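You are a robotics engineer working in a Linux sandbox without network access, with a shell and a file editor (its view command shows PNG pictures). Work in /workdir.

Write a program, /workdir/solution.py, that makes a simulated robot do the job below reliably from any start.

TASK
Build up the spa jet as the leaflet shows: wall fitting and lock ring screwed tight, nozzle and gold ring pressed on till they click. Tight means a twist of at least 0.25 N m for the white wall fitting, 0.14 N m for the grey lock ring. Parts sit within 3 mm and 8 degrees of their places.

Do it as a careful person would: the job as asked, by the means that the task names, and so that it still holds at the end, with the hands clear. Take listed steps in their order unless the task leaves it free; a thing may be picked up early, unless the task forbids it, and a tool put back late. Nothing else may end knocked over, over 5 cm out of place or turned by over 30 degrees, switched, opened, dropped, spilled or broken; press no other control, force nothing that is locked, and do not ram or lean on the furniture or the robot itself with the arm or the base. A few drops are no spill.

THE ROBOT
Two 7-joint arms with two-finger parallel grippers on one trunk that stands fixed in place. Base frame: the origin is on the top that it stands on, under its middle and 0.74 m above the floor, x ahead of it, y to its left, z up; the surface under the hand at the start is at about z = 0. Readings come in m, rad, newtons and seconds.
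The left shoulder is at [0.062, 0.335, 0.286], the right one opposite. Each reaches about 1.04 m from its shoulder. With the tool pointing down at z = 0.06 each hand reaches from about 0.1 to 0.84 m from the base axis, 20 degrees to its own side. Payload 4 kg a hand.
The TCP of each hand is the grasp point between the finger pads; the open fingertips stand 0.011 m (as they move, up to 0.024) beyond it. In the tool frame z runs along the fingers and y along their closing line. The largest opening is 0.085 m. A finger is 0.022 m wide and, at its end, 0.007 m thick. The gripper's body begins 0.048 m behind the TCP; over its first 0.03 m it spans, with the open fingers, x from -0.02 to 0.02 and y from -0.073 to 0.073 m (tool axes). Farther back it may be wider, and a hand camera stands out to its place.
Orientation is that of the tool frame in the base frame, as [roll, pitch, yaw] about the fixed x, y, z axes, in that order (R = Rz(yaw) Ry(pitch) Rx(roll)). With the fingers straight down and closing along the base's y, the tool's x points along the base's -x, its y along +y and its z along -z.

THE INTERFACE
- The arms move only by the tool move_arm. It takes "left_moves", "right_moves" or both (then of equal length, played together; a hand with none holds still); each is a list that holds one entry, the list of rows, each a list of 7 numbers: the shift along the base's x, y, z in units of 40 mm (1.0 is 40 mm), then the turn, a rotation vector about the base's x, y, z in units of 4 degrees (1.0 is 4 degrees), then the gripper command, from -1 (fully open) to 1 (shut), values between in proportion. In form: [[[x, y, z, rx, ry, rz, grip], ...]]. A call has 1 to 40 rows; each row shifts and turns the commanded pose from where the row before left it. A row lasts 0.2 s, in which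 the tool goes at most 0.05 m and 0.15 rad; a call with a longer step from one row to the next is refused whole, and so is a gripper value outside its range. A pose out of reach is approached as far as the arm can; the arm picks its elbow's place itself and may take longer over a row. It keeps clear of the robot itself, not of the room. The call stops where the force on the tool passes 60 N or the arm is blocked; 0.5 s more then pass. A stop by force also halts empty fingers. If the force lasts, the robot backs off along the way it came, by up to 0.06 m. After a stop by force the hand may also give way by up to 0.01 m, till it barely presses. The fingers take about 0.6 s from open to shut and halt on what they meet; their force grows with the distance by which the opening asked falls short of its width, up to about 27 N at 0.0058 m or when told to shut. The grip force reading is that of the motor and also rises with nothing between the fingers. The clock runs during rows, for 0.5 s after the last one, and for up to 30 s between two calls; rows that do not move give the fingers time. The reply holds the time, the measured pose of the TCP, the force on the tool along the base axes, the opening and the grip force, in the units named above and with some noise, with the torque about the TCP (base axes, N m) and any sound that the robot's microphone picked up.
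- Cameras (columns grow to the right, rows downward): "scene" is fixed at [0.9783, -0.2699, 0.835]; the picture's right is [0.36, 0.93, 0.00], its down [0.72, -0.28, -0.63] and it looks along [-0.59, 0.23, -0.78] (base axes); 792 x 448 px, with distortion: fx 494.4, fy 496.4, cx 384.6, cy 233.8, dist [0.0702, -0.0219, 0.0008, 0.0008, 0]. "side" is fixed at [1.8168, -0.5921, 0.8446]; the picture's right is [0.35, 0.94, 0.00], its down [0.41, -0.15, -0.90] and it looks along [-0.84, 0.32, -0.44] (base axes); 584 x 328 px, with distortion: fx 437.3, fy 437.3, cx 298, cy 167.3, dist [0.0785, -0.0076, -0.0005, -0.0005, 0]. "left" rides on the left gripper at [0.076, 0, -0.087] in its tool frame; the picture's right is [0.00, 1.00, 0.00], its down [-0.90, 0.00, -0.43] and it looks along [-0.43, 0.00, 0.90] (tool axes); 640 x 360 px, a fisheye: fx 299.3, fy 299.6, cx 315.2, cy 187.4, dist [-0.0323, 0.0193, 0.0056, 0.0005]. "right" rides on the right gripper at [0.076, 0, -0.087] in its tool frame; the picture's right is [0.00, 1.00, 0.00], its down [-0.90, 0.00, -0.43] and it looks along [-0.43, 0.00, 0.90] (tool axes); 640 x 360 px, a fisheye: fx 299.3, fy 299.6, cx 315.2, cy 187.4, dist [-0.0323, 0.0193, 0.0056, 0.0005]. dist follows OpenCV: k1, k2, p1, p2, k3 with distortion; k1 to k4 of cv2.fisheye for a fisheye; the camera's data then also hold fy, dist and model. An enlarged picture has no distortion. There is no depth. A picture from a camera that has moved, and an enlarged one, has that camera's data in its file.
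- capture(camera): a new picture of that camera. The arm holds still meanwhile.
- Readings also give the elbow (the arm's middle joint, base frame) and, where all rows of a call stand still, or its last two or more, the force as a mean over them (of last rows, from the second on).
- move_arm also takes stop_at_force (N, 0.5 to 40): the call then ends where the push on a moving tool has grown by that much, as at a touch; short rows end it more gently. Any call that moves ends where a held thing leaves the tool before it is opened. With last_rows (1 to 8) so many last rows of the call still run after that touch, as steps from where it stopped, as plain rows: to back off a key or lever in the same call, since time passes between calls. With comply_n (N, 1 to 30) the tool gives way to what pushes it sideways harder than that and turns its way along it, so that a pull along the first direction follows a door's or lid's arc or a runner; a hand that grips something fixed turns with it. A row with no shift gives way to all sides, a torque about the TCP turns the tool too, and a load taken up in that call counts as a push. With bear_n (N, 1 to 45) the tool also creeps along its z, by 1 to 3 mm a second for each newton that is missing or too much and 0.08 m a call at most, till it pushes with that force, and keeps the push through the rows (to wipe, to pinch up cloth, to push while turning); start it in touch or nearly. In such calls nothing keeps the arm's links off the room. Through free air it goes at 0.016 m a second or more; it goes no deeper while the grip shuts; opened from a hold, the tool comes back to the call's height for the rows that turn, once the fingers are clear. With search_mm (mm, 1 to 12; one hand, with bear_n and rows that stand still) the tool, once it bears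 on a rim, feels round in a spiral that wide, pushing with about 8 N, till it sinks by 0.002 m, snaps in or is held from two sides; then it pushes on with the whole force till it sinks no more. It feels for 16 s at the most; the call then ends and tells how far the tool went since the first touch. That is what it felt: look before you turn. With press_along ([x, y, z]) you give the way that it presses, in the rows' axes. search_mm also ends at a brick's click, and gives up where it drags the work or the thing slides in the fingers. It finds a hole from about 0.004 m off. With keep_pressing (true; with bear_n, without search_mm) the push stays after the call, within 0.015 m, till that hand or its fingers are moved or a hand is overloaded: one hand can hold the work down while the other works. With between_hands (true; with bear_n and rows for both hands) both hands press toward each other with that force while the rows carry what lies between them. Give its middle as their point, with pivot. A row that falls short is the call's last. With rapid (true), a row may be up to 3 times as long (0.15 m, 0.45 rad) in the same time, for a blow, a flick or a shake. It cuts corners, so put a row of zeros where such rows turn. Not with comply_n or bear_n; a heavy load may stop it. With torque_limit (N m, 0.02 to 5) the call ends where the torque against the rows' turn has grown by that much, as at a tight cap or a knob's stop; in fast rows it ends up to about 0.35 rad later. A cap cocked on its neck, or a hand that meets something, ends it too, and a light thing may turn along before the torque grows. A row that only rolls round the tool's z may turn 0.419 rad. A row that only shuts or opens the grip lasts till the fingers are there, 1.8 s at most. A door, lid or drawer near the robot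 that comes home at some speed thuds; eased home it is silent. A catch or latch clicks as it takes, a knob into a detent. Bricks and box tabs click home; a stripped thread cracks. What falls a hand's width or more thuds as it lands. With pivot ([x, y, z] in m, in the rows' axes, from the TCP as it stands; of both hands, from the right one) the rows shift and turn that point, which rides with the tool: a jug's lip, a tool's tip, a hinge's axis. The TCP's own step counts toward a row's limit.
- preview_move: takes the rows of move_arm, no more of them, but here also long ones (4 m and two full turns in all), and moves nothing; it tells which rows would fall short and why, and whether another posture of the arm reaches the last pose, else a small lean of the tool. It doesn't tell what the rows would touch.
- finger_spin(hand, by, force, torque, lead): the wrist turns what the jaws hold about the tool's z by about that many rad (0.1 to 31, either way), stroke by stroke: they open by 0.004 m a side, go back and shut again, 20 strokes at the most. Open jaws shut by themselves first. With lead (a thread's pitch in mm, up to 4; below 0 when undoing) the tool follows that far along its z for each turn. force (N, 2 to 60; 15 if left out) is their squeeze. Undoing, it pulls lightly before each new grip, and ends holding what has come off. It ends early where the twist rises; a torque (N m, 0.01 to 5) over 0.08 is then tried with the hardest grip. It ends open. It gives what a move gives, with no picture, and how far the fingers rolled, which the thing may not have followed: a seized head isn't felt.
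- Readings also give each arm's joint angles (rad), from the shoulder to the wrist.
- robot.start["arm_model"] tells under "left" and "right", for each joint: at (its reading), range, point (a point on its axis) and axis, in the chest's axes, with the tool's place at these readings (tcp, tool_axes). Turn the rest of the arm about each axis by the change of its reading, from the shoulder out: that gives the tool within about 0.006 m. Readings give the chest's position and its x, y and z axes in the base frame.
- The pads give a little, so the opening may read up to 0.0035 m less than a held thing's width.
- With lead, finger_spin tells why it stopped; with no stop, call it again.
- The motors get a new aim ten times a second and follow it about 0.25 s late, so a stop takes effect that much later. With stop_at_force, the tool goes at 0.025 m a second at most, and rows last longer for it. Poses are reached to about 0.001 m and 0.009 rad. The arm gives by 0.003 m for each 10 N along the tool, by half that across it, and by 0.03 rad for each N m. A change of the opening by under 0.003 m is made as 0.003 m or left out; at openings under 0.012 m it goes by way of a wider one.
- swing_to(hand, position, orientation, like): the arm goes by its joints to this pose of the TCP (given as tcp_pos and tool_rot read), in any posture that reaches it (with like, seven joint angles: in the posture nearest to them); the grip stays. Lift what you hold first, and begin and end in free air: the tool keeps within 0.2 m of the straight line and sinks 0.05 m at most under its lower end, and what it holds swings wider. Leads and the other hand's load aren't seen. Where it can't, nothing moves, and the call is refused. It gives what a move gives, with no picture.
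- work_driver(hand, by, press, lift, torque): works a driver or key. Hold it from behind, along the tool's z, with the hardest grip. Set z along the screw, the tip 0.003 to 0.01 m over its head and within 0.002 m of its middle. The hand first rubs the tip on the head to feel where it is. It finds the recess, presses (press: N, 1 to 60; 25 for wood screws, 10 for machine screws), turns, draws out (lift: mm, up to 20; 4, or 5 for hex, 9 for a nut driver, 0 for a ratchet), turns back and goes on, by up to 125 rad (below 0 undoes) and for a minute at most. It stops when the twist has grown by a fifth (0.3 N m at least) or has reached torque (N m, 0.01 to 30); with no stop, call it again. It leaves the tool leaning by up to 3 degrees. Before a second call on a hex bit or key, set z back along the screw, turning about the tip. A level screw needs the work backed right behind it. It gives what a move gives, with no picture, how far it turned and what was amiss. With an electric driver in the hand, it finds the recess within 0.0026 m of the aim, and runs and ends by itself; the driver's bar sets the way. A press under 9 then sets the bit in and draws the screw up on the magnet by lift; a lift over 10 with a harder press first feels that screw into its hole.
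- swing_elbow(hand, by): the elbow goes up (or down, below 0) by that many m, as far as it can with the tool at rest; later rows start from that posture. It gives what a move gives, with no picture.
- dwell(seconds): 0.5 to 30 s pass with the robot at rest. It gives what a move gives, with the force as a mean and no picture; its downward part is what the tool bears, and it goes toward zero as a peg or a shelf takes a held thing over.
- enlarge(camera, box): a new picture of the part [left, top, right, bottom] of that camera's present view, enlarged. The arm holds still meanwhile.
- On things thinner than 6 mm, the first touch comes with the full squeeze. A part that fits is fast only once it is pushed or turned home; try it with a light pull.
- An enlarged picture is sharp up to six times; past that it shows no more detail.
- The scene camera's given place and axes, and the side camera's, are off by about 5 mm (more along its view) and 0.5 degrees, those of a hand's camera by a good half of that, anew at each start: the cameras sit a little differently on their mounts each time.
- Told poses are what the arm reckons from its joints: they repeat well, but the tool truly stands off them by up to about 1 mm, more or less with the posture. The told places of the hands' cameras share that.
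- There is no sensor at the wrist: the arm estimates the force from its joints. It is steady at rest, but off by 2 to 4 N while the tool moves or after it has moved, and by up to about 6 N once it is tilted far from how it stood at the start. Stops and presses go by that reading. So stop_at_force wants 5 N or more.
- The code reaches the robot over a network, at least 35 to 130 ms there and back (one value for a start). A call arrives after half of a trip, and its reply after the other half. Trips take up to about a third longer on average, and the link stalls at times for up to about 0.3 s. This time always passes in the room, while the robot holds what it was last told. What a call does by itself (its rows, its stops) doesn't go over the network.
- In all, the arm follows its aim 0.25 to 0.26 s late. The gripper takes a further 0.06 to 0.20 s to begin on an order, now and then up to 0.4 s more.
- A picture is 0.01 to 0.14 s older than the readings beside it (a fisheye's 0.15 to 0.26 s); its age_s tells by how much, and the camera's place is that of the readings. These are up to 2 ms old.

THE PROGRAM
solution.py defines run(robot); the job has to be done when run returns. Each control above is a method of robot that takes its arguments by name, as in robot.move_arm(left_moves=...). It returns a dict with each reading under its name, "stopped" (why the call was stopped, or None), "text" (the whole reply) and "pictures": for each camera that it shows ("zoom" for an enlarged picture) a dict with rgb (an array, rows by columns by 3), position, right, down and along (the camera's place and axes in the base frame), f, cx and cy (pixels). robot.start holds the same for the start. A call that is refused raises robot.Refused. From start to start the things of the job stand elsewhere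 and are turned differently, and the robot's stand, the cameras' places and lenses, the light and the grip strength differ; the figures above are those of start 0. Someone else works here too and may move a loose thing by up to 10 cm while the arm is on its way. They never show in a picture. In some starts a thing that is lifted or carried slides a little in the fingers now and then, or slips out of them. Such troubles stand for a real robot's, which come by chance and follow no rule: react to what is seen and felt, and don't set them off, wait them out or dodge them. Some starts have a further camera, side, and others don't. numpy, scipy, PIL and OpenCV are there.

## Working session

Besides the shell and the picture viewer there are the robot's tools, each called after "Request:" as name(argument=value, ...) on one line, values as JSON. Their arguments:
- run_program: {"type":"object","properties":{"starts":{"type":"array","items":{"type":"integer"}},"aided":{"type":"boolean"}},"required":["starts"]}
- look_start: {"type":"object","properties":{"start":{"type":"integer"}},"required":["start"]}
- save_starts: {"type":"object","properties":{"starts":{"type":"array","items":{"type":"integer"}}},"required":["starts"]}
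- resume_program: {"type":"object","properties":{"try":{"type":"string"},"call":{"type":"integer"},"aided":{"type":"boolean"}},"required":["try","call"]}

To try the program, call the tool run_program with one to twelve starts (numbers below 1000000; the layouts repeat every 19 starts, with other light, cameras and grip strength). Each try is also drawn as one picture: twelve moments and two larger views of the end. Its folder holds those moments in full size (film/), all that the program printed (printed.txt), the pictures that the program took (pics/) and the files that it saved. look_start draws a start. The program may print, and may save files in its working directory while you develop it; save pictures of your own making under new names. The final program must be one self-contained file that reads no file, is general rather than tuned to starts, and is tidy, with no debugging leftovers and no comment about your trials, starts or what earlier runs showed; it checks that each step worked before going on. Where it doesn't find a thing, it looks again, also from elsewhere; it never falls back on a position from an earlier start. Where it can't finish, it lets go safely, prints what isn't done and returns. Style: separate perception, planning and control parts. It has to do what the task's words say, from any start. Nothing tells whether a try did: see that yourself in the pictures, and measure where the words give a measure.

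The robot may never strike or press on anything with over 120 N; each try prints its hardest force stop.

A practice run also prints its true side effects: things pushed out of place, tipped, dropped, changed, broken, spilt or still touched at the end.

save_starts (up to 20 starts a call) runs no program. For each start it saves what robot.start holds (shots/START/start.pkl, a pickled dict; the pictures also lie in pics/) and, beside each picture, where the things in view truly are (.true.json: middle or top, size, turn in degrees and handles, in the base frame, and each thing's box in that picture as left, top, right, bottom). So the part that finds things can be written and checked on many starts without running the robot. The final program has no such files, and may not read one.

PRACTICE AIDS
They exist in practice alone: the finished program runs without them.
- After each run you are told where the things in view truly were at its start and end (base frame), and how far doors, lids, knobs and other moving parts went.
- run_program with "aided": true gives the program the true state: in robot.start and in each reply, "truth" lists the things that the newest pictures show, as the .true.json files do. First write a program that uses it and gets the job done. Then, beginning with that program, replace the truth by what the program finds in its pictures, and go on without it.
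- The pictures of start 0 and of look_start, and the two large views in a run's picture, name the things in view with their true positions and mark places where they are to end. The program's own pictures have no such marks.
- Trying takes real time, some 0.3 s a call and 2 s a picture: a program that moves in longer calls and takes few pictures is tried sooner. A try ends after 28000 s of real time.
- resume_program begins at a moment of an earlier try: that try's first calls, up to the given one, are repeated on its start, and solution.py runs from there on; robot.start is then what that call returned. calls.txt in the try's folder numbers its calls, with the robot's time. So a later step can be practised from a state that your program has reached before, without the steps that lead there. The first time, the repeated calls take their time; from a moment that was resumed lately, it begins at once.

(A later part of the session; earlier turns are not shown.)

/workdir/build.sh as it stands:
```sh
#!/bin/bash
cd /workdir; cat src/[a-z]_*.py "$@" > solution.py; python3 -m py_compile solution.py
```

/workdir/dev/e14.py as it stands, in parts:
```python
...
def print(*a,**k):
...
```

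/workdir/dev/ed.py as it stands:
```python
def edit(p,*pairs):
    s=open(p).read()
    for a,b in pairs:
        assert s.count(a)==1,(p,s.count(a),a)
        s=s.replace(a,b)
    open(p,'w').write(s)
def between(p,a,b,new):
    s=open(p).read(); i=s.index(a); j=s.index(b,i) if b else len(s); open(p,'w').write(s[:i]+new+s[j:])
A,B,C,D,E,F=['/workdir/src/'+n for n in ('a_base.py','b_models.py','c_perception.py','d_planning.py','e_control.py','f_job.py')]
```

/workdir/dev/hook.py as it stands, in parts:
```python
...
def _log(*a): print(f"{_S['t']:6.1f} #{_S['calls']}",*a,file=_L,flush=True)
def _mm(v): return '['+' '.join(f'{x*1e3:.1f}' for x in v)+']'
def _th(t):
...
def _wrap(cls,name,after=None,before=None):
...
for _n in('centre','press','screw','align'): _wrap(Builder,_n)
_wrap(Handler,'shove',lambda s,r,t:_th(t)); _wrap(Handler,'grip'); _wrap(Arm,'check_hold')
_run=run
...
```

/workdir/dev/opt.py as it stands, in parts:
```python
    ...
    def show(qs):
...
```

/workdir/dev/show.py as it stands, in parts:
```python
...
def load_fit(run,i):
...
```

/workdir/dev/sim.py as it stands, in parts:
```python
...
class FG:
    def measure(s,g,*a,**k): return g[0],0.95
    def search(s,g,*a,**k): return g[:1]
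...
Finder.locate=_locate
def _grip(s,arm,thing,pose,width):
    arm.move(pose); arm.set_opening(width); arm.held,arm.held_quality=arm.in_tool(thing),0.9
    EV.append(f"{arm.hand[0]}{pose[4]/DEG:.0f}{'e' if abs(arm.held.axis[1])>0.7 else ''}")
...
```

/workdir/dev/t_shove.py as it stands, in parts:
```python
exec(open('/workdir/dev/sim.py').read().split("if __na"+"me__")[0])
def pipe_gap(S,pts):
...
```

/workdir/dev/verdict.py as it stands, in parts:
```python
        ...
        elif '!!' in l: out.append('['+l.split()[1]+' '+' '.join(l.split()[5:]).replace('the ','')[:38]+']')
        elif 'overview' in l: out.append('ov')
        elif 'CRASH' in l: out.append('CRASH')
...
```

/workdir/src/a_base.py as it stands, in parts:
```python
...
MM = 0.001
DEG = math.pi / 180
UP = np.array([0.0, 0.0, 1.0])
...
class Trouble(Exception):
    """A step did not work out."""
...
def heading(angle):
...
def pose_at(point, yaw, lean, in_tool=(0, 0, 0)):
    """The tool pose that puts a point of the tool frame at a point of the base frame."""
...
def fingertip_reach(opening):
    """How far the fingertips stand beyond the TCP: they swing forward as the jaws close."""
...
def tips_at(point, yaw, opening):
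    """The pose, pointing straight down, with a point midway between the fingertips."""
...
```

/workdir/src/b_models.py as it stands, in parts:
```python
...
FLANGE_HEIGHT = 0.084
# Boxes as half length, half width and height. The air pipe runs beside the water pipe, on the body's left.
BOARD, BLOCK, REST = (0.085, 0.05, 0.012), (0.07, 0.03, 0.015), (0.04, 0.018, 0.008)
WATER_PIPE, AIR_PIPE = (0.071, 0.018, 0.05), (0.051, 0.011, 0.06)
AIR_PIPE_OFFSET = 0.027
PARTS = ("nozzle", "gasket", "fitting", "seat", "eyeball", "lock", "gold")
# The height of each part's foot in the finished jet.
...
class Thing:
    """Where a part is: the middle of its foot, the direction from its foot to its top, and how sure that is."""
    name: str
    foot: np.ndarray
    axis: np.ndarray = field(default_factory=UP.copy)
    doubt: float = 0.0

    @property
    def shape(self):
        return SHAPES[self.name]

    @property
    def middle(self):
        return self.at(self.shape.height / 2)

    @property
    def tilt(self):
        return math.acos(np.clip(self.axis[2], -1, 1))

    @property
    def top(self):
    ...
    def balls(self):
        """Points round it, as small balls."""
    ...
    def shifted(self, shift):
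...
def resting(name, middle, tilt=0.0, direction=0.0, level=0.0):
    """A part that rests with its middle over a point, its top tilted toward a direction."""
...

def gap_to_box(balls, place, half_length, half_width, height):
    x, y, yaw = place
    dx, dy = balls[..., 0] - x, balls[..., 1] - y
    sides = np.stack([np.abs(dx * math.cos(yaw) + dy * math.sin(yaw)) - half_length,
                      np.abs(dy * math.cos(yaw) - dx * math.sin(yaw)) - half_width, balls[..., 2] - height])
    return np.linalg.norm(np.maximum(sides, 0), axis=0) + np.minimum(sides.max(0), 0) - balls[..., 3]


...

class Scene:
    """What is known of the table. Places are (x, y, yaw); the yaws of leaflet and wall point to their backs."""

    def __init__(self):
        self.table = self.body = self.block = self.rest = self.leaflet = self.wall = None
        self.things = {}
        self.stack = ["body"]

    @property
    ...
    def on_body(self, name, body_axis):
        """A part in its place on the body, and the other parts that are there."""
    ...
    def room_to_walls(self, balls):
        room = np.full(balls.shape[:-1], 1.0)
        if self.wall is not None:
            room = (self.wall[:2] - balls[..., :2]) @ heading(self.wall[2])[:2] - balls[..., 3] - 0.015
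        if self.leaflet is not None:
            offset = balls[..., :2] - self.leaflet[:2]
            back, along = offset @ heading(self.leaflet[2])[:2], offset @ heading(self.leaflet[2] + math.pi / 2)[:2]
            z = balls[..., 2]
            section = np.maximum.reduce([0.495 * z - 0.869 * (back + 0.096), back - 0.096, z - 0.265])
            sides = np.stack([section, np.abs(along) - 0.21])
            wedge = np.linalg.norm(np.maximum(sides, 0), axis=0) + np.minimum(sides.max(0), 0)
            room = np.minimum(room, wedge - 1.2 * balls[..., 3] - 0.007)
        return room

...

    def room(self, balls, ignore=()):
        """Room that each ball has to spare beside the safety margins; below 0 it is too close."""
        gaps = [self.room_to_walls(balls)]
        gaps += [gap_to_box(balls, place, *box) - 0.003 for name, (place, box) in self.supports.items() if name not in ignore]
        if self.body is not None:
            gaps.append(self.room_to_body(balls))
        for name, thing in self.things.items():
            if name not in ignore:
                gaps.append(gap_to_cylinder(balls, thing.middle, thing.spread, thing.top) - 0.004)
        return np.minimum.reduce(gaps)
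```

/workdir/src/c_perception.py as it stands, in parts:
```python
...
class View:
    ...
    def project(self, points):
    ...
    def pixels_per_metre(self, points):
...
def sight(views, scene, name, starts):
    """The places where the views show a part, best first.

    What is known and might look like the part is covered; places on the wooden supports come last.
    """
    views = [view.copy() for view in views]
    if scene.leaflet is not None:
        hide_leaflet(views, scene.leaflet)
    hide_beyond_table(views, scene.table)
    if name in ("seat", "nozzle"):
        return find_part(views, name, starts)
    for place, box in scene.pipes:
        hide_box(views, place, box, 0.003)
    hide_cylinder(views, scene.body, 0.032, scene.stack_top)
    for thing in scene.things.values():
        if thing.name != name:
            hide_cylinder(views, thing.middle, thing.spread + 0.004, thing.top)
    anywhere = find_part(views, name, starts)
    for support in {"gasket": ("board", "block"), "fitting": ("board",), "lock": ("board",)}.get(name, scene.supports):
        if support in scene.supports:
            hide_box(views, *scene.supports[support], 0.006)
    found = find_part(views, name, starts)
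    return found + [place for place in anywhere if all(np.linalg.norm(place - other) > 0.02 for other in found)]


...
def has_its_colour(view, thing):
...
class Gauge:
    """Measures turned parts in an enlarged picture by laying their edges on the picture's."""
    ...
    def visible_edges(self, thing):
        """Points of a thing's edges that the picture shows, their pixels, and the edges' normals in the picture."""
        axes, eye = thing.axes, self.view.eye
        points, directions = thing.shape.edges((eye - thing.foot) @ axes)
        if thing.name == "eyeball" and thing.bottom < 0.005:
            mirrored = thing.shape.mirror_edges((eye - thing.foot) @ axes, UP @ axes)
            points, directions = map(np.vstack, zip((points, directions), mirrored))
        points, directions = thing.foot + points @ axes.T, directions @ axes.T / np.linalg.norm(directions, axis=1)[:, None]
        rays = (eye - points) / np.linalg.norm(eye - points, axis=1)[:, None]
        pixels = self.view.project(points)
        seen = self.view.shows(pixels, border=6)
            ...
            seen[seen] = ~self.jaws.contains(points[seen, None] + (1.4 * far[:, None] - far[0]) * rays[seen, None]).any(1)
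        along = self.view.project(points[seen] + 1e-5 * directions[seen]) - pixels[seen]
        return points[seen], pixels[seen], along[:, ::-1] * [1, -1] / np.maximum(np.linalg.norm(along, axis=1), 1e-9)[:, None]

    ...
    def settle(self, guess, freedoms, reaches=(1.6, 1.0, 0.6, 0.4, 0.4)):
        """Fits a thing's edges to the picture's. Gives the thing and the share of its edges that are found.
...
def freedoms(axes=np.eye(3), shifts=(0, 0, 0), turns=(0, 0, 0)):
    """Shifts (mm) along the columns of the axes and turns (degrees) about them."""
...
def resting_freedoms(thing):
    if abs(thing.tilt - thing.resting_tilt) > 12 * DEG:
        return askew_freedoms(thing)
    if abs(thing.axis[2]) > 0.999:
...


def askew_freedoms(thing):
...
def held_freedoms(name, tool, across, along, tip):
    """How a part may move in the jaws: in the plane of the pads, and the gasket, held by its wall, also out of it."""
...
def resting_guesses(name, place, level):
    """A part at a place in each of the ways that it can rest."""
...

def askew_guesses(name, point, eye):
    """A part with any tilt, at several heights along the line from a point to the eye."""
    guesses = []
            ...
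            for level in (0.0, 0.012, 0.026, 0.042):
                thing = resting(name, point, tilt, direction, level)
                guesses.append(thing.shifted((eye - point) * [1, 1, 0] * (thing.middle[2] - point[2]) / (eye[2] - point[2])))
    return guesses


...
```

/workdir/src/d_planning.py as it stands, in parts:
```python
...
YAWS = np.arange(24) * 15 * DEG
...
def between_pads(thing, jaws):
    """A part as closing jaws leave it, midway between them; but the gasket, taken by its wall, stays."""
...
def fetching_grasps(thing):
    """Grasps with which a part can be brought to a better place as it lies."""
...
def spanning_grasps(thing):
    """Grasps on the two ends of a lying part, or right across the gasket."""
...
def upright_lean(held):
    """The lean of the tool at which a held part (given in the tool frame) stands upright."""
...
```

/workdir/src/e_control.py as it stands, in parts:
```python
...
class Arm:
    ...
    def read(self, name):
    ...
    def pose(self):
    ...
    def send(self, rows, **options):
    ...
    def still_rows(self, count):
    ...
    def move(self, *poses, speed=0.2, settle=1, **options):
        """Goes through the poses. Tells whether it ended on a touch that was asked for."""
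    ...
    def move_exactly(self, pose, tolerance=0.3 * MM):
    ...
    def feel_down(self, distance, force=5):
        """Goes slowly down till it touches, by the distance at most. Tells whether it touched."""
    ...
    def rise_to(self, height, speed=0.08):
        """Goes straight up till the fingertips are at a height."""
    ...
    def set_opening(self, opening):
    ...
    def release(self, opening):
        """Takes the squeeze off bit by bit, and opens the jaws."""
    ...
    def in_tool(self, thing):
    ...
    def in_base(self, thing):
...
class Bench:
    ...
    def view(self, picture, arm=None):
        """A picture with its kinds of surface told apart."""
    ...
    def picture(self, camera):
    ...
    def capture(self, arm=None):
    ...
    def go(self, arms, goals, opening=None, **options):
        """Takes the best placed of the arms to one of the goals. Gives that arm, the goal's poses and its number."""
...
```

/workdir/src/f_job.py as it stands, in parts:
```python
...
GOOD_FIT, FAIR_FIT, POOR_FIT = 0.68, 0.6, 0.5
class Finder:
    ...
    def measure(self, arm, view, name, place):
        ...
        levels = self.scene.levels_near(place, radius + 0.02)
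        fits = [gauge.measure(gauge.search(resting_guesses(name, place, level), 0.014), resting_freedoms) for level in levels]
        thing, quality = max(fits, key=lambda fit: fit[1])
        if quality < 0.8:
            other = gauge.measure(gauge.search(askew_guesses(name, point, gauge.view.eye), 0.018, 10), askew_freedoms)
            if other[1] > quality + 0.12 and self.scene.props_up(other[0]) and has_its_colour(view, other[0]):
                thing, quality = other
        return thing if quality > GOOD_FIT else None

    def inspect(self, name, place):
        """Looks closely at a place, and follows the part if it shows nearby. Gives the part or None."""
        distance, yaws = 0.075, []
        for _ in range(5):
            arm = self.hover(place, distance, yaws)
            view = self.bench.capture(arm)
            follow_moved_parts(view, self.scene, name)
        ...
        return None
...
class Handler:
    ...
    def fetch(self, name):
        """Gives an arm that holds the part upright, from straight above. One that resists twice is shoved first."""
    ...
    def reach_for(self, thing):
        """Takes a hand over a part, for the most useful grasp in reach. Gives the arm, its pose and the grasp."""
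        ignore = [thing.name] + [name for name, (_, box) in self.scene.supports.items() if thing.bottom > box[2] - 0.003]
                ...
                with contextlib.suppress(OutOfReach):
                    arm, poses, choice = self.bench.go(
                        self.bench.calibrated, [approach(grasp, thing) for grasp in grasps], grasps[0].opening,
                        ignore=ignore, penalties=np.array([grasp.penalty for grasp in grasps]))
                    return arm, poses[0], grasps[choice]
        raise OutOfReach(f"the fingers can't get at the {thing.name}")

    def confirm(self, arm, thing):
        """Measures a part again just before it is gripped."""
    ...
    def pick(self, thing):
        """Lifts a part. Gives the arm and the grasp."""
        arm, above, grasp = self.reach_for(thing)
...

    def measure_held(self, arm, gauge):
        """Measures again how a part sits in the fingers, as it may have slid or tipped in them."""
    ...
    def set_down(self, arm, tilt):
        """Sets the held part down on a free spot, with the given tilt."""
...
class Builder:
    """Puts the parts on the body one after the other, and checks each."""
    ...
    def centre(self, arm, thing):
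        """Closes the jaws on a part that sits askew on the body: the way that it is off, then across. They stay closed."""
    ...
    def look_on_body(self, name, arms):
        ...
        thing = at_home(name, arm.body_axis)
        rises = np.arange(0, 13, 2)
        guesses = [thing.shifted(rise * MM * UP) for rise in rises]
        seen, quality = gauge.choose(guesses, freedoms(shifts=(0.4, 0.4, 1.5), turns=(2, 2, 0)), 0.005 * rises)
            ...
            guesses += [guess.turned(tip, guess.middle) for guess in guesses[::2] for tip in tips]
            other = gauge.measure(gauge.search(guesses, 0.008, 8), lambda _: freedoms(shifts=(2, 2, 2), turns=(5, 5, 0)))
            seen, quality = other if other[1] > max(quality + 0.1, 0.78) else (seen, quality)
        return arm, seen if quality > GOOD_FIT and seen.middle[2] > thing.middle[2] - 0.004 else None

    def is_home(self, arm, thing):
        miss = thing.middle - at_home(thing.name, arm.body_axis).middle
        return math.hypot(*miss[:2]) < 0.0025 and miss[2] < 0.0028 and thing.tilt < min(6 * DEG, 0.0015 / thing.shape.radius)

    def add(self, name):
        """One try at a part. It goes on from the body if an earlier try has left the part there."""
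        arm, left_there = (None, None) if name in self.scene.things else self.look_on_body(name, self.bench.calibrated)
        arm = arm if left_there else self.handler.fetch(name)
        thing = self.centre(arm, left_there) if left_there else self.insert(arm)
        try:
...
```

```bash
cd /workdir && python3 - <<'E'
import glob,re,numpy as np
for d in sorted(glob.glob('runs/0[2-4]*')):
    try: L=open(d+'/log.txt').read().split('\n')
    except: continue
    for i,l in enumerate(L):
        if 'left the tool' in l and 'move_arm' in l and any('slipped out' in x for x in L[i+1:i+3]):
            j=max(k for k in range(i) if '  pick ' in L[k] and '!!' not in L[k])
            if any('DROP' in x for x in L[j:i+3]): continue
            f=re.search(r'(\w+) foot\[(.*?)\]',L[j-1]); p=np.array(re.search(r'p \[(.*?)\]',l).group(1).split(),float); s=np.array(f.group(2).split(),float)
            b=[x for x in L if 'calibrate' in x and '!!' not in x]; b=np.array(re.findall(r'\[(.*?)\]',b[0])[1].split(),float) if b else np.zeros(3)
            print(d[5:],f.group(1),'cross %.0f'%np.linalg.norm((p-s)[:2]),'z %.0f'%p[2],'to body %.0f'%np.linalg.norm((p-b)[:2]),'of %.0f'%np.linalg.norm((s-b)[:2]),re.search(r'row (\d+)',l).group(1))
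E
python3 dev/show.py 044_start304 v/a.png 446f 462f 501f 530f; python3 dev/show.py 044_start303 v/b.png 235f 266f;  python3 dev/show.py 044_start301 v/c.png 23f; grep -A3 "#1298 add" runs/044_start304/log.txt | cut -c1-140; python3 - <<'E'
import cv2,numpy as np
ims=[cv2.imread(f'/workdir/v/{n}.png') for n in 'abc']; h=max(i.shape[0] for i in ims)
ims=[np.pad(i,((0,h-i.shape[0]),(0,0),(0,0))) for i in ims]
low=np.hstack(ims[1:]); low=np.pad(low,((0,0),(0,ims[0].shape[1]-low.shape[1]),(0,0)))
cv2.imwrite('/workdir/v/c.png',np.vstack([ims[0],low]))
E
```

```text
021_start1 nozzle cross 341 z 69 to body 151 of 359 18
021_start2 seat cross 93 z 162 to body 175 of 268 8
021_start2 eyeball cross 66 z 186 to body 66 of 132 8
026_start1 gasket cross 716 z 78 to body 303 of 440 6
026_start5 nozzle cross 138 z 156 to body 211 of 349 8
029_start12 eyeball cross 123 z 186 to body 52 of 175 9
029_start5 nozzle cross 275 z 156 to body 73 of 348 13Traceback (most recent call last):
  File "<stdin>", line 9, in <module>
AttributeError: 'NoneType' object has no attribute 'group'
```

View /workdir/v/c.png

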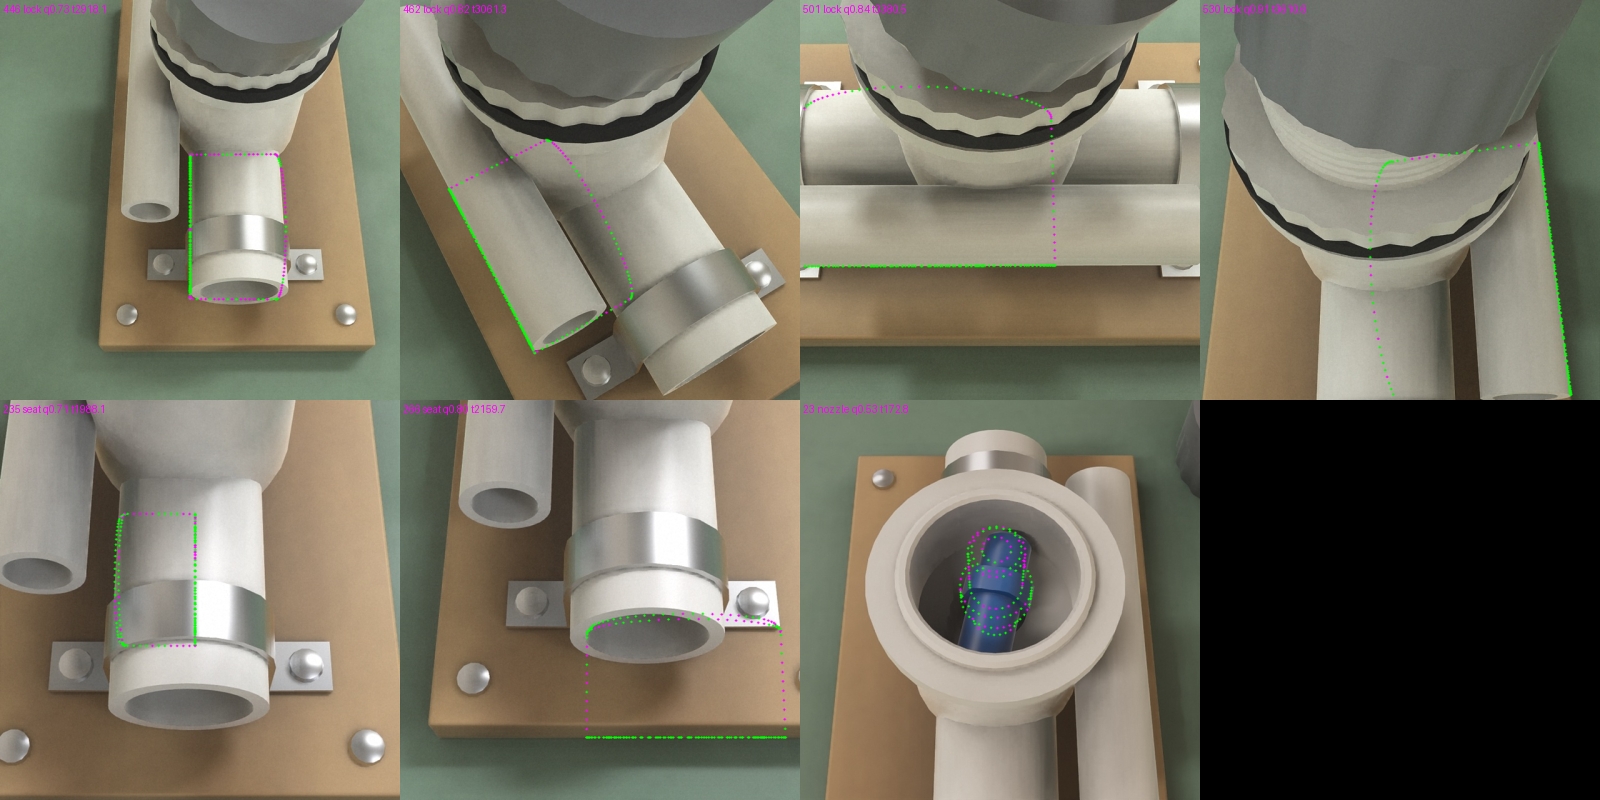

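```bash
cd /workdir && cat > dev/drops.py <<'E'
import glob,re,sys,numpy as np
rows=[]
for d in sorted(sum((glob.glob(f'runs/{a}_*') for a in sys.argv[1:]),[])):
    L=open(d+'/log.txt').read().split('\n')
    for i,l in enumerate(L):
        if '#### DROP' in l:
            p,b=[np.array(x.split(),float) for x in re.findall(r'\[(.*?)\]',l)]; name=l.split()[4]
            end=next((x for x in L[i+1:] if '####' in x or ('===' in x and name not in x) or 'END' in x),'')
            seg=L[i+1:L.index(end,i+1)]
            rows.append((np.linalg.norm(p[:2]-b),name,'FATAL' if 'FATAL' in end else '',round(float(end.split()[0])-float(l.split()[0])),sum('overview' in x for x in seg),d[5:],l.split()[1]))
rows.sort()
for lo,hi in ((0,20),(20,45),(45,80),(80,130),(130,999)):
    R=[r for r in rows if lo<=r[0]<hi]
    print(lo,hi,'n',len(R),'ov',sum(r[4]>0 for r in R),'median t',np.median([r[3] for r in R]) if R else 0,'fatal:',[(round(r[0]),r[1],r[5][-3:],r[6]) for r in R if r[2]],'slow:',[(r[1],r[5][-3:],r[6],r[3]) for r in R if not r[2] and r[3]>300])
E
python3 dev/drops.py 044
```

```text
0 20 n 23 ov 19 median t 184.0 fatal: [(0, 'seat', '304', '#913'), (0, 'seat', '303', '#968'), (1, 'eyeball', '304', '#1047'), (1, 'nozzle', '301', '#104'), (1, 'seat', '301', '#1362'), (1, 'eyeball', '301', '#1517'), (1, 'lock', '304', '#1647')] slow: [('fitting', '304', '#551', 415), ('lock', '304', '#1296', 943)]
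20 45 n 14 ov 14 median t 127.5 fatal: [] slow: [('gasket', '301', '#538', 1261), ('gasket', '301', '#282', 372)]
45 80 n 17 ov 11 median t 88.0 fatal: [] slow: []
80 130 n 16 ov 0 median t 24.0 fatal: [] slow: []
130 999 n 18 ov 6 median t 78.5 fatal: [(177, 'gold', '303', '#1909')] slow: [('gasket', '302', '#406', 370)]
```

```bash
cd /workdir && cat > dev/t_dedupe.py <<'E'
exec(open('/workdir/dev/show.py').read().split("if __na"+"me__")[0])
import re,functools
pl=pickle.load; cache={}
def load(f):
    if f.name not in cache: cache.clear(); cache[f.name]=pl(f)
    return cache[f.name]
pickle.load=load
ve=Gauge.visible_edges
def ve2(self,thing):
    p,px,n=ve(self,thing)
    cells=np.round(px/(CELL*self.view.pixels_per_metre(thing.middle)))@[1,4096]
    i=np.unique(cells,return_index=True)[1]
    return p[i],px[i],n[i]
res={}
for run in sorted(glob.glob('/workdir/runs/04[24]*')):
    for m in re.finditer(r'(measure|choose\d+) g\d+/(\d+) (\w+) foot.*tilt([\d.]+) err\[(.*?)\] ttilt(\d+) q([\d.]+)',open(run+'/log.txt').read()):
        err=np.linalg.norm(np.array(m.group(5).split(),float)); q=float(m.group(7)); dt=min(abs(float(m.group(4))-int(m.group(6))),abs(180-float(m.group(4))-int(m.group(6))) if m.group(3)=='gasket' else 999)
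        kind='true' if err<3.5 and dt<5 else 'false' if err>15 else None
        if kind is None or q<0.62: continue
        g,t,F=load_fit(run,int(m.group(2))); out=[]
        for CELL,f in ((0,ve),(0.0007,ve2),(0.001,ve2)):
            Gauge.visible_edges=f; out.append(g.settle(t,askew_freedoms(t),(0.4,0.4))[1])
        res.setdefault((kind,t.name),[]).append(out)
for k in sorted(res):
    a=np.array(res[k]); print(k,len(a),'mean',a.mean(0).round(2),'p5' if k[0]=='true' else 'max',np.percentile(a,5 if k[0]=='true' else 100,axis=0).round(2),'>0.68',(a>0.68).sum(0),'>0.8',(a>0.8).sum(0))
E
time python3 dev/t_dedupe.py
```

```text
('false', 'eyeball') 94 mean [0.66 0.62 0.61] max [0.75 0.75 0.74] >0.68 [21 12  8] >0.8 [0 0 0]
('false', 'gasket') 44 mean [0.79 0.75 0.73] max [0.97 0.97 0.95] >0.68 [38 37 31] >0.8 [22 10  9]
('false', 'lock') 78 mean [0.76 0.66 0.63] max [0.9  0.83 0.81] >0.68 [67 26 19] >0.8 [22  2  1]
('false', 'nozzle') 14 mean [0.68 0.67 0.66] max [0.75 0.77 0.74] >0.68 [7 7 7] >0.8 [0 0 0]
('false', 'seat') 62 mean [0.72 0.68 0.67] max [0.85 0.8  0.8 ] >0.68 [48 26 28] >0.8 [8 0 1]
('true', 'eyeball') 186 mean [0.9 0.9 0.9] p5 [0.73 0.71 0.74] >0.68 [181 179 180] >0.8 [173 172 171]
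('true', 'fitting') 158 mean [0.86 0.86 0.86] p5 [0.79 0.79 0.78] >0.68 [156 156 156] >0.8 [146 144 143]
('true', 'gasket') 251 mean [0.93 0.93 0.93] p5 [0.85 0.85 0.85] >0.68 [251 251 251] >0.8 [246 246 244]
('true', 'gold') 216 mean [0.93 0.93 0.93] p5 [0.76 0.75 0.75] >0.68 [212 211 211] >0.8 [199 199 199]
('true', 'lock') 243 mean [0.9 0.9 0.9] p5 [0.8  0.78 0.78] >0.68 [241 241 241] >0.8 [229 227 226]
('true', 'nozzle') 330 mean [0.89 0.89 0.89] p5 [0.81 0.81 0.81] >0.68 [327 328 328] >0.8 [317 316 317]
('true', 'seat') 174 mean [0.97 0.96 0.97] p5 [0.92 0.92 0.92] >0.68 [174 174 174] >0.8 [174 174 174]
real	1m10.510s
user	1m8.841s
sys	0m0.911s
```

```bash
cd /workdir && python3 - <<'E'
exec(open('dev/ed.py').read())
edit(B,('''# Boxes as half length, half width and height. The air pipe runs beside the water pipe, on the body's left.
BOARD, BLOCK, REST = (0.085, 0.05, 0.012), (0.07, 0.03, 0.015), (0.04, 0.018, 0.008)
WATER_PIPE, AIR_PIPE = (0.071, 0.018, 0.05), (0.051, 0.011, 0.06)
''','''# Boxes as half length, half width and height.
BOARD, BLOCK, REST = (0.085, 0.05, 0.012), (0.07, 0.03, 0.015), (0.04, 0.018, 0.008)
# Pipes as half length, radius and height of the top. The air pipe runs beside the water pipe, on the body's left.
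WATER_PIPE, AIR_PIPE = (0.071, 0.018, 0.05), (0.051, 0.011, 0.06)
'''),
('''    @property
    def spread(self):''','''    @property
    def is_askew(self):
        return abs(self.tilt - self.resting_tilt) > 12 * DEG

    @property
    def spread(self):'''))
between(B,'def gap_to_box','class Scene','''def gap_to_solid(balls, *beyond):
    """The gap between balls and a solid, from how far their middles lie beyond it in directions square to each other."""
    return np.linalg.norm(np.maximum(beyond, 0), axis=0) + np.minimum(np.max(beyond, axis=0), 0) - balls[..., 3]


def offsets_from(place, balls):
    """Where balls are in the frame of a place (x, y, yaw): along it, and across it."""
    return ((balls[..., :2] - place[:2]) @ heading(place[2] + angle)[:2] for angle in (0, math.pi / 2))


def gap_to_box(balls, place, half_length, half_width, height):
    along, across = offsets_from(place, balls)
    return gap_to_solid(balls, np.abs(along) - half_length, np.abs(across) - half_width, balls[..., 2] - height)


def gap_to_pipe(balls, place, half_length, radius, top):
    along, across = offsets_from(place, balls)
    return gap_to_solid(balls, np.abs(along) - half_length, np.hypot(across, balls[..., 2] - top + radius) - radius)


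def gap_to_cylinder(balls, centre, radius, height):
    return gap_to_solid(balls, np.hypot(balls[..., 0] - centre[0], balls[..., 1] - centre[1]) - radius, balls[..., 2] - height)


''')
between(B,'            offset = balls[..., :2] - self.leaflet','    def room(self, balls','''            (back, along), z = offsets_from(self.leaflet, balls), balls[..., 2]
            wedge = np.maximum.reduce([0.495 * z - 0.869 * (back + 0.096), back - 0.096, z - 0.265])
            room = np.minimum(room, gap_to_solid(balls, wedge, np.abs(along) - 0.21) - 0.2 * balls[..., 3] - 0.007)
        return room

    def room_to_pipes(self, balls):
        return np.minimum(*(gap_to_pipe(balls, place, *pipe) for place, pipe in self.pipes)) - 0.003

    def room_to_body(self, balls):
        return np.minimum(self.room_to_pipes(balls), gap_to_cylinder(balls, self.body, 0.029, self.stack_top) - 0.005)

    def allows(self, thing):
        """Whether a part could stay as it is: not within something, and askew or off the table only where it leans."""
        lies = thing.bottom < 0.003 and not thing.is_askew
        leans = -0.02 < self.room(thing.balls, [thing.name]).min() < 0.003
        return (lies or leans) and thing.bottom > -0.003 and self.room_to_pipes(thing.balls).min() > -0.009

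''')
edit(C,('''    if abs(thing.tilt - thing.resting_tilt) > 12 * DEG:
''','''    if thing.is_askew:
'''),
('''        along = self.view.project(points[seen] + 1e-5''','''        cells = np.round(pixels[seen] / (0.8 * MM * self.view.pixels_per_metre(thing.middle)))
        seen = np.flatnonzero(seen)[np.unique(cells @ [1, 4096], return_index=True)[1]]
        along = self.view.project(points[seen] + 1e-5'''),
('''        """Points of a thing's edges that the picture shows, their pixels, and the edges' normals in the picture."""''',
'''        """Points of a thing's edges that the picture shows, their pixels, and the edges' normals in the picture.

        Edges that fall together count once.
        """'''),
('''        if thing.name != name:
            hide_cylinder''','''        if thing.name != name and (name != "gold" or thing.name == "eyeball"):
            hide_cylinder'''),
('''def askew_guesses(name, point, eye):
    """A part with any tilt, at several heights along the line from a point to the eye."""''','''def askew_guesses(name, point, eye, floor=0.0):
    """A part with any tilt, at several heights over a floor, on the line from a point to the eye."""'''),
('thing = resting(name, point, tilt, direction, level)\n','thing = resting(name, point, tilt, direction, floor + level)\n'))
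between(F,'        fits = [gauge.measure(gauge.search(resting_guesses','    def inspect(','''        fits = [gauge.measure(gauge.search(resting_guesses(name, place, level), 0.014), resting_freedoms) for level in levels]

        def credible(thing):
            return self.scene.allows(thing) and has_its_colour(view, thing)

        fits = [fit for fit in fits if self.scene.room_to_body(fit[0].balls).min() > 0.01 or credible(fit[0])]
        thing, quality = max(fits, key=lambda fit: fit[1], default=(None, 0.0))
        if quality < 0.8:
            other = gauge.measure(gauge.search(askew_guesses(name, point, gauge.view.eye), 0.018, 10), askew_freedoms)
            if other[1] > max(quality + 0.12, 0.75) and credible(other[0]):
                thing, quality = other
        return thing if quality > GOOD_FIT else None

''')
between(F,'    def confirm(self','    def measure_held(','''    def gauge_on(self, arm, thing):
        return arm.gauge(thing.middle, thing.spread + 0.012, self.scene.on_body(thing.name, arm.body_axis)[1])

    def confirm(self, arm, thing):
        """Measures a part again just before it is gripped."""
        gauge = self.gauge_on(arm, thing)
        guesses = [guess for guess in [thing, *gauge.search([thing], 0.005)] if np.linalg.norm(guess.foot - thing.foot) < 0.005]
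        seen, quality = gauge.measure(guesses, resting_freedoms)
        if quality < FAIR_FIT:
            raise Trouble(f"the {thing.name} has been moved")
        return seen

    def pick(self, thing):
        """Lifts a part off the table. Gives the arm and the grasp."""
        arm, grasp = self.reach_for(thing)
        self.lift(arm, thing, grasp)
        del self.scene.things[thing.name]
        return arm, grasp

    def take_off(self, arm, thing):
        """Lifts a part off the body, from straight above, and sets it down on the table."""
        grasps = spanning_grasps(thing) if thing.name == "gasket" else fetching_grasps(thing)
        grasps = [grasp for grasp in grasps if grasp.pose[4] == 0]
        opening, clear = grasps[0].opening, max(self.scene.stack_top, thing.top) + 0.012
        goals = [[tips_at([*grasp.pose[:2], clear], grasp.pose[3], opening)] for grasp in grasps]
        self.lift(arm, thing, grasps[self.bench.go([arm], goals, opening)[2]])
        self.set_down(arm, thing.resting_tilt)

    def lift(self, arm, thing, grasp):
        """Takes a part that the hand is over, and rises with it."""
        above, seen = arm.pose, self.confirm(arm, thing)
        try:
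            self.come_down(arm, seen, shifted(grasp.pose, (seen.middle - thing.middle) * [1, 1, 0]), grasp.width)
            self.grip(arm, self.confirm(arm, seen), grasp.width)
        except Trouble:
            arm.release(grasp.opening)
            arm.move(above, speed=0.06)
            raise
        arm.move(shifted(arm.pose, 0.012 * UP), shifted(above, 0.004 * UP), speed=0.06)

    def come_down(self, arm, thing, pose, width):
        """Lowers the open jaws round a part, to a pose or till they touch. The thin gasket's floor is felt for."""
        touched = arm.move(shifted(pose, 0.003 * UP), speed=0.025, settle=0, stop_at_force=8)
        if touched and arm.tip_height > thing.top - 0.004:
            raise Trouble(f"the fingers met something beside the {thing.name}")
        if not touched and thing.name == "gasket":
            arm.move_exactly(shifted(pose, 0.003 * UP), 0.6 * MM)
            touched = arm.feel_down(0.004)
        elif not touched:
            arm.move_exactly(pose, 0.5 * MM)
        if touched:
            arm.move(shifted(arm.pose, (fingertip_reach(width) - fingertip_reach(arm.opening) + 0.2 * MM) * UP))

    def grip(self, arm, thing, width):
        """Closes the jaws on a part and measures how it sits in them."""
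        name = thing.name
        arm.set_opening(0.0)
        arm.send(arm.still_rows(1))
        if abs(arm.opening - width) > (0.006 if name == "nozzle" else 0.004):
            raise Trouble(f"the jaws did not close on the {name} as expected")
        thing = between_pads(thing, arm.jaws)
        gauge = self.gauge_on(arm, thing)
        guesses = [between_pads(guess, arm.jaws) for guess in [thing, *gauge.search([thing], 0.002)]]
        seen, quality = gauge.measure(guesses, lambda _: held_freedoms(name, arm.axes, 1.5, 0.3, 2))
        if quality < POOR_FIT:
            raise Trouble(f"the {name} does not sit well in the fingers")
        arm.held, arm.held_quality = arm.in_tool(seen), quality

''')
edit(F,('Gives the arm, its pose and the grasp."""','Gives the arm and the grasp."""'),
('arm, poses, choice = self.bench.go(\n','arm, _, choice = self.bench.go(\n'),('return arm, poses[0], grasps[choice]','return arm, grasps[choice]'),
('''            other = gauge.measure(gauge.search(guesses, 0.008, 8), lambda _: freedoms(shifts=(2, 2, 2), turns=(5, 5, 0)))
            seen, quality = other if other[1] > max(quality + 0.1, 0.78) else (seen, quality)
''','''            other = gauge.measure(gauge.search(guesses, 0.008, 8), lambda _: freedoms(shifts=(2, 2, 2), turns=(5, 5, 0)))
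            seen, quality = other if other[1] > max(quality + 0.1, 0.78) else (seen, quality)
        if quality < 0.75 or seen.middle[2] < lowest:
            guesses = askew_guesses(name, thing.middle, gauge.view.eye, thing.bottom)
            other = gauge.measure(gauge.search(guesses, 0.018, 10), askew_freedoms)
            if other[1] > 0.8 and other[0].middle[2] > lowest and has_its_colour(self.bench.capture(arm), other[0]):
                seen, quality = other
'''),
('''        rises = np.arange(0, 13, 2)
''','''        rises, lowest = np.arange(0, 13, 2), thing.middle[2] - 0.004
'''),
('seen.middle[2] > thing.middle[2] - 0.004 else None','seen.middle[2] > lowest else None'),
('''        arm = arm if left_there else self.handler.fetch(name)
''','''        if left_there and (left_there.tilt > 20 * DEG or math.dist(left_there.middle[:2], arm.body_axis[:2]) > 0.01):
            self.handler.take_off(arm, left_there)
            left_there = None
        arm = arm if left_there else self.handler.fetch(name)
'''))
E
python3 - <<'E'
import re
s=open('/workdir/dev/sim.py').read()
s=s.replace("def _grip(s,arm,thing,pose,width):\n    arm.move(pose); arm.set_opening(width);","Handler.come_down=lambda s,arm,thing,pose,width: arm.move(pose)\ndef _grip(s,arm,thing,width):\n    pose=arm.pose; arm.set_opening(width);")
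open('/workdir/dev/sim.py','w').write(s)
s=open('/workdir/dev/hook.py').read()
s=s.replace("_wrap(Handler,'grip');","_wrap(Handler,'come_down'); _wrap(Handler,'take_off',None,lambda s,a,t:_th(t)); _wrap(Handler,'grip');")
open('/workdir/dev/hook.py','w').write(s)
s=open('/workdir/dev/verdict.py').read()
s=s.replace("        elif 'overview'","        elif 'take_off' in l: out.append('takeoff')\n        elif 'overview'")
open('/workdir/dev/verdict.py','w').write(s)
E
./build.sh dev/hook.py; python3 dev/sim.py plain 0 2; (timeout 560 python3 dev/t_shove.py 0 4 > /tmp/sh1.txt 2>&1 &) ; timeout 540 python3 dev/t_shove.py 4 8; sleep 10; cat /tmp/sh1.txt
```

```text
0 13s gold:r15 ->0.54,-0.18 r0
1 21s gasket:r-15 ->0.47,-0.30 r-0 gold:l30 ->0.47,-0.30 r-0
plain bad 0 of 14
4 seat on [-0.041  0.033  0.021] 0 7280 there is no safe route
5 eyeball on [0.016 0.044 0.024] 103 11088 there is no safe route
6 nozzle on [ 0.034 -0.041  0.02 ] 98 5960 there is no safe route
block {'nozzle': None, 'gasket': None, 'fitting': None, 'seat': None, 'eyeball': None, 'lock': None, 'gold': None}
board {'nozzle': None, 'gasket': None, 'fitting': None, 'seat': None, 'eyeball': None, 'lock': None, 'gold': None}
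on {'nozzle': 'gsXg', 'gasket': 'gggg', 'fitting': 'gsgg', 'seat': 'Xggg', 'eyeball': 'gXgg', 'lock': 'gggg', 'gold': 'gggg'}
leaflet {'nozzle': 'gsss', 'gasket': 'gggg', 'fitting': 'gggg', 'seat': 'gggg', 'eyeball': 'ssgg', 'lock': 'gggg', 'gold': 'gggg'}
```

```bash
cd /workdir && cat > dev/e16.py <<'E'


# experiment: drop each part once over the body, a little off its axis
_insert0=Builder.insert; _done=set(); _rng=[]
def _insert(self,arm):
    name=arm.held.name
    if not _rng: _rng.append(np.random.default_rng(int(abs(self.scene.body[0])*1e7)))
    _log('#### HELD',name)
    if name not in _done and (name!='nozzle' or _rng[0].random()<0.3):
        _done.add(name); off=_rng[0].uniform(0.003,0.018)*heading(_rng[0].uniform(0,7))
        self.bench.go([arm],[[pose_at(arm.body_axis+off+(self.scene.stack_top+0.018)*UP,yaw,upright_lean(arm.held),arm.held.foot)] for yaw in YAWS])
        t=arm.in_base(arm.held); arm.set_opening(min(0.085,arm.opening+0.012)); _log('#### DROP',name,_mm(t.middle),'body',_mm(arm.body_axis[:2]))
        arm.send(arm.still_rows(2)); arm.rise_to(arm.tip_height+0.03); raise Trouble('slipped')
    return _insert0(self,arm)
Builder.insert=_insert
_build0=Builder.build
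def _build(B):
    try: _build0(B)
    except Trouble as e: _log('#### FATAL',e); raise
Builder.build=_build
_print=print
def print(*a,**k):
    if k or not str(a[0]).startswith('Setback'): _print(*a,**k)
E
./build.sh dev/hook.py dev/e16.py
```

```text
(no output)
```

Request:
run_program(starts=[311,312,313,314,315,316], aided=true)

```text
start 311: the program ran to its end; ended at 1275 s after 427 calls; force stops 0; side effects: none; picture: runs/045_start311/film.png
truly, at the start (base frame, m): black gasket middle [0.188, 0.25, 0.011], turned -96.0 degrees; red ball seat middle [0.417, -0.184, 0.009], turned -149.0 degrees; silver eyeball middle [0.232, 0.022, 0.021], turned -128.0 degrees; blue nozzle middle [0.409, 0.209, 0.009], turned -102.0 degrees; white wall fitting middle [0.589, 0.252, 0.018], turned 167.0 degrees; grey lock ring middle [0.452, 0.019, 0.015], turned 127.0 degrees; gold face ring middle [0.187, -0.216, 0.009], turned 126.0 degrees; spa jet leaflet middle [0.628, -0.106, 0.133], turned -92.0 degrees; jet parts block middle [0.334, 0.14, 0.008], turned -90.0 degrees
truly, at the end (base frame, m): black gasket middle [0.335, -0.049, 0.087], turned -118.0 degrees; red ball seat middle [0.417, -0.184, 0.009], turned -149.0 degrees; silver eyeball middle [0.232, 0.022, 0.021], turned -128.0 degrees; blue nozzle middle [0.334, -0.05, 0.072], turned 155.0 degrees; white wall fitting middle [0.334, -0.05, 0.101], turned 120.0 degrees; grey lock ring middle [0.452, 0.019, 0.015], turned 127.0 degrees; gold face ring middle [0.187, -0.216, 0.009], turned 126.0 degrees
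Giving up: the fitting is not to be found
Not done: fitting, seat, eyeball, lock, gold

start 312: the program ran to its end; ended at 355 s after 207 calls; force stops 0; side effects: none; picture: runs/045_start312/film.png
truly, at the start (base frame, m): black gasket middle [0.219, 0.198, 0.011], turned -117.0 degrees; red ball seat middle [0.418, -0.084, 0.009], turned -172.0 degrees; silver eyeball middle [0.386, 0.051, 0.021], turned 7.0 degrees; blue nozzle middle [0.376, -0.216, 0.009], turned -151.0 degrees; white wall fitting middle [0.438, 0.227, 0.018], turned -151.0 degrees; grey lock ring middle [0.347, -0.322, 0.015], turned 88.0 degrees; gold face ring middle [0.211, -0.257, 0.009], turned 93.0 degrees; spa jet leaflet middle [0.582, -0.116, 0.133], turned -82.0 degrees; gasket rest middle [0.219, 0.198, 0.004], turned -117.0 degrees; jet parts block middle [0.284, 0.09, 0.008], turned -90.0 degrees
truly, at the end (base frame, m): black gasket middle [0.219, 0.198, 0.011], turned -117.0 degrees; red ball seat middle [0.418, -0.084, 0.009], turned -172.0 degrees; silver eyeball middle [0.386, 0.051, 0.021], turned 7.0 degrees; blue nozzle middle [0.283, -0.101, 0.072], turned 165.0 degrees; white wall fitting middle [0.438, 0.227, 0.018], turned -151.0 degrees; grey lock ring middle [0.347, -0.322, 0.015], turned 88.0 degrees; gold face ring middle [0.211, -0.257, 0.009], turned 93.0 degrees
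Giving up: the fingers met something beside the nozzle
Not done: nozzle, gasket, fitting, seat, eyeball, lock, gold

start 313: the program ran to its end; ended at 826 s after 358 calls; force stops 0; side effects: none; picture: runs/045_start313/film.png
truly, at the start (base frame, m): black gasket middle [0.157, -0.123, 0.011], turned 23.0 degrees; red ball seat middle [0.825, -0.123, 0.009], turned 10.0 degrees; silver eyeball middle [0.229, -0.12, 0.012], turned -109.0 degrees; blue nozzle middle [0.332, -0.017, 0.009], turned 160.0 degrees; white wall fitting middle [0.326, -0.161, 0.018], turned -47.0 degrees; grey lock ring middle [0.522, -0.189, 0.015], turned -79.0 degrees; gold face ring middle [0.681, -0.073, 0.009], turned 143.0 degrees; spa jet leaflet middle [0.414, 0.239, 0.133], turned 5.0 degrees; jet parts block middle [0.26, -0.016, 0.008], turned 0.0 degrees
truly, at the end (base frame, m): black gasket middle [0.435, -0.001, 0.081], turned 59.0 degrees; red ball seat middle [0.825, -0.123, 0.009], turned 10.0 degrees; silver eyeball middle [0.229, -0.12, 0.012], turned -109.0 degrees; blue nozzle middle [0.45, -0.016, 0.072], turned 156.0 degrees; white wall fitting middle [0.326, -0.161, 0.018], turned -47.0 degrees; grey lock ring middle [0.522, -0.189, 0.015], turned -79.0 degrees; gold face ring middle [0.681, -0.073, 0.009], turned 143.0 degrees
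Giving up: the gasket is not to be found
Not done: gasket, fitting, seat, eyeball, lock, gold

start 314: the program ran to its end; ended at 941 s after 435 calls; force stops 0; side effects: none; picture: runs/045_start314/film.png
truly, at the start (base frame, m): black gasket middle [0.268, 0.174, 0.011], turned -82.0 degrees; red ball seat middle [0.31, -0.324, 0.009], turned 36.0 degrees; silver eyeball middle [0.228, 0.172, 0.021], turned 76.0 degrees; blue nozzle middle [0.188, 0.118, 0.009], turned 29.0 degrees; white wall fitting middle [0.37, 0.147, 0.018], turned -58.0 degrees; grey lock ring middle [0.453, -0.218, 0.015], turned 8.0 degrees; gold face ring middle [0.211, -0.108, 0.009], turned -108.0 degrees; spa jet leaflet middle [0.633, -0.098, 0.133], turned -97.0 degrees; gasket rest middle [0.268, 0.174, 0.004], turned -82.0 degrees; jet parts block middle [0.334, 0.04, 0.008], turned -90.0 degrees
truly, at the end (base frame, m): black gasket middle [0.344, -0.16, 0.087], turned -84.0 degrees; red ball seat middle [0.31, -0.324, 0.009], turned 36.0 degrees; silver eyeball middle [0.228, 0.174, 0.021], turned 76.0 degrees; blue nozzle middle [0.334, -0.15, 0.072], turned -64.0 degrees; white wall fitting middle [0.37, 0.147, 0.018], turned -58.0 degrees; grey lock ring middle [0.453, -0.218, 0.015], turned 8.0 degrees; gold face ring middle [0.211, -0.108, 0.009], turned -108.0 degrees
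Giving up: the gasket is not to be found
Not done: gasket, fitting, seat, eyeball, lock, gold

start 315: the program ran to its end; ended at 3990 s after 735 calls; force stops 1, the hardest at 60 N; side effects: none; picture: runs/045_start315/film.png
truly, at the start (base frame, m): black gasket middle [0.263, -0.063, 0.011], turned -3.0 degrees; red ball seat middle [0.519, 0.076, 0.009], turned 106.0 degrees; silver eyeball middle [0.395, -0.126, 0.021], turned 38.0 degrees; blue nozzle middle [0.672, -0.113, 0.009], turned -66.0 degrees; white wall fitting middle [0.48, -0.176, 0.018], turned -89.0 degrees; grey lock ring middle [0.621, -0.195, 0.015], turned 8.0 degrees; gold face ring middle [0.662, 0.073, 0.009], turned 60.0 degrees; spa jet leaflet middle [0.5, 0.251, 0.133], turned 5.0 degrees; jet parts block middle [0.41, -0.016, 0.008], turned 0.0 degrees; gasket rest middle [0.263, -0.063, 0.004], turned -3.0 degrees
truly, at the end (base frame, m): black gasket middle [0.6, -0.016, 0.087], turned -158.0 degrees; red ball seat middle [0.519, 0.076, 0.009], turned 106.0 degrees; silver eyeball middle [0.395, -0.126, 0.021], turned 38.0 degrees; blue nozzle middle [0.6, -0.016, 0.072], turned -41.0 degrees; white wall fitting middle [0.6, -0.016, 0.092], turned 33.0 degrees; grey lock ring middle [0.621, -0.195, 0.015], turned 8.0 degrees; gold face ring middle [0.662, 0.073, 0.009], turned 60.0 degrees
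Giving up: the fitting has not come tight
Not done: fitting, seat, eyeball, lock, gold

start 316: the program ran to its end; ended at 795 s after 356 calls; force stops 0; side effects: none; picture: runs/045_start316/film.png
truly, at the start (base frame, m): black gasket middle [0.167, -0.046, 0.011], turned -28.0 degrees; red ball seat middle [0.798, -0.011, 0.009], turned -94.0 degrees; silver eyeball middle [0.362, -0.124, 0.021], turned -141.0 degrees; blue nozzle middle [0.198, -0.23, 0.009], turned -58.0 degrees; white wall fitting middle [0.217, 0.095, 0.018], turned -106.0 degrees; grey lock ring middle [0.72, -0.084, 0.015], turned -158.0 degrees; gold face ring middle [0.618, 0.075, 0.009], turned -73.0 degrees; spa jet leaflet middle [0.532, 0.286, 0.133], turned 12.0 degrees; jet parts block middle [0.31, -0.016, 0.008], turned 0.0 degrees; gasket rest middle [0.167, -0.046, 0.004], turned -28.0 degrees
truly, at the end (base frame, m): black gasket middle [0.526, -0.014, 0.073], turned -51.0 degrees; red ball seat middle [0.798, -0.011, 0.009], turned -94.0 degrees; silver eyeball middle [0.362, -0.124, 0.021], turned -141.0 degrees; blue nozzle middle [0.501, -0.017, 0.072], turned -29.0 degrees; white wall fitting middle [0.217, 0.095, 0.018], turned -106.0 degrees; grey lock ring middle [0.72, -0.084, 0.015], turned -158.0 degrees; gold face ring middle [0.618, 0.075, 0.009], turned -73.0 degrees
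Giving up: the gasket is not to be found
Not done: gasket, fitting, seat, eyeball, lock, gold
```

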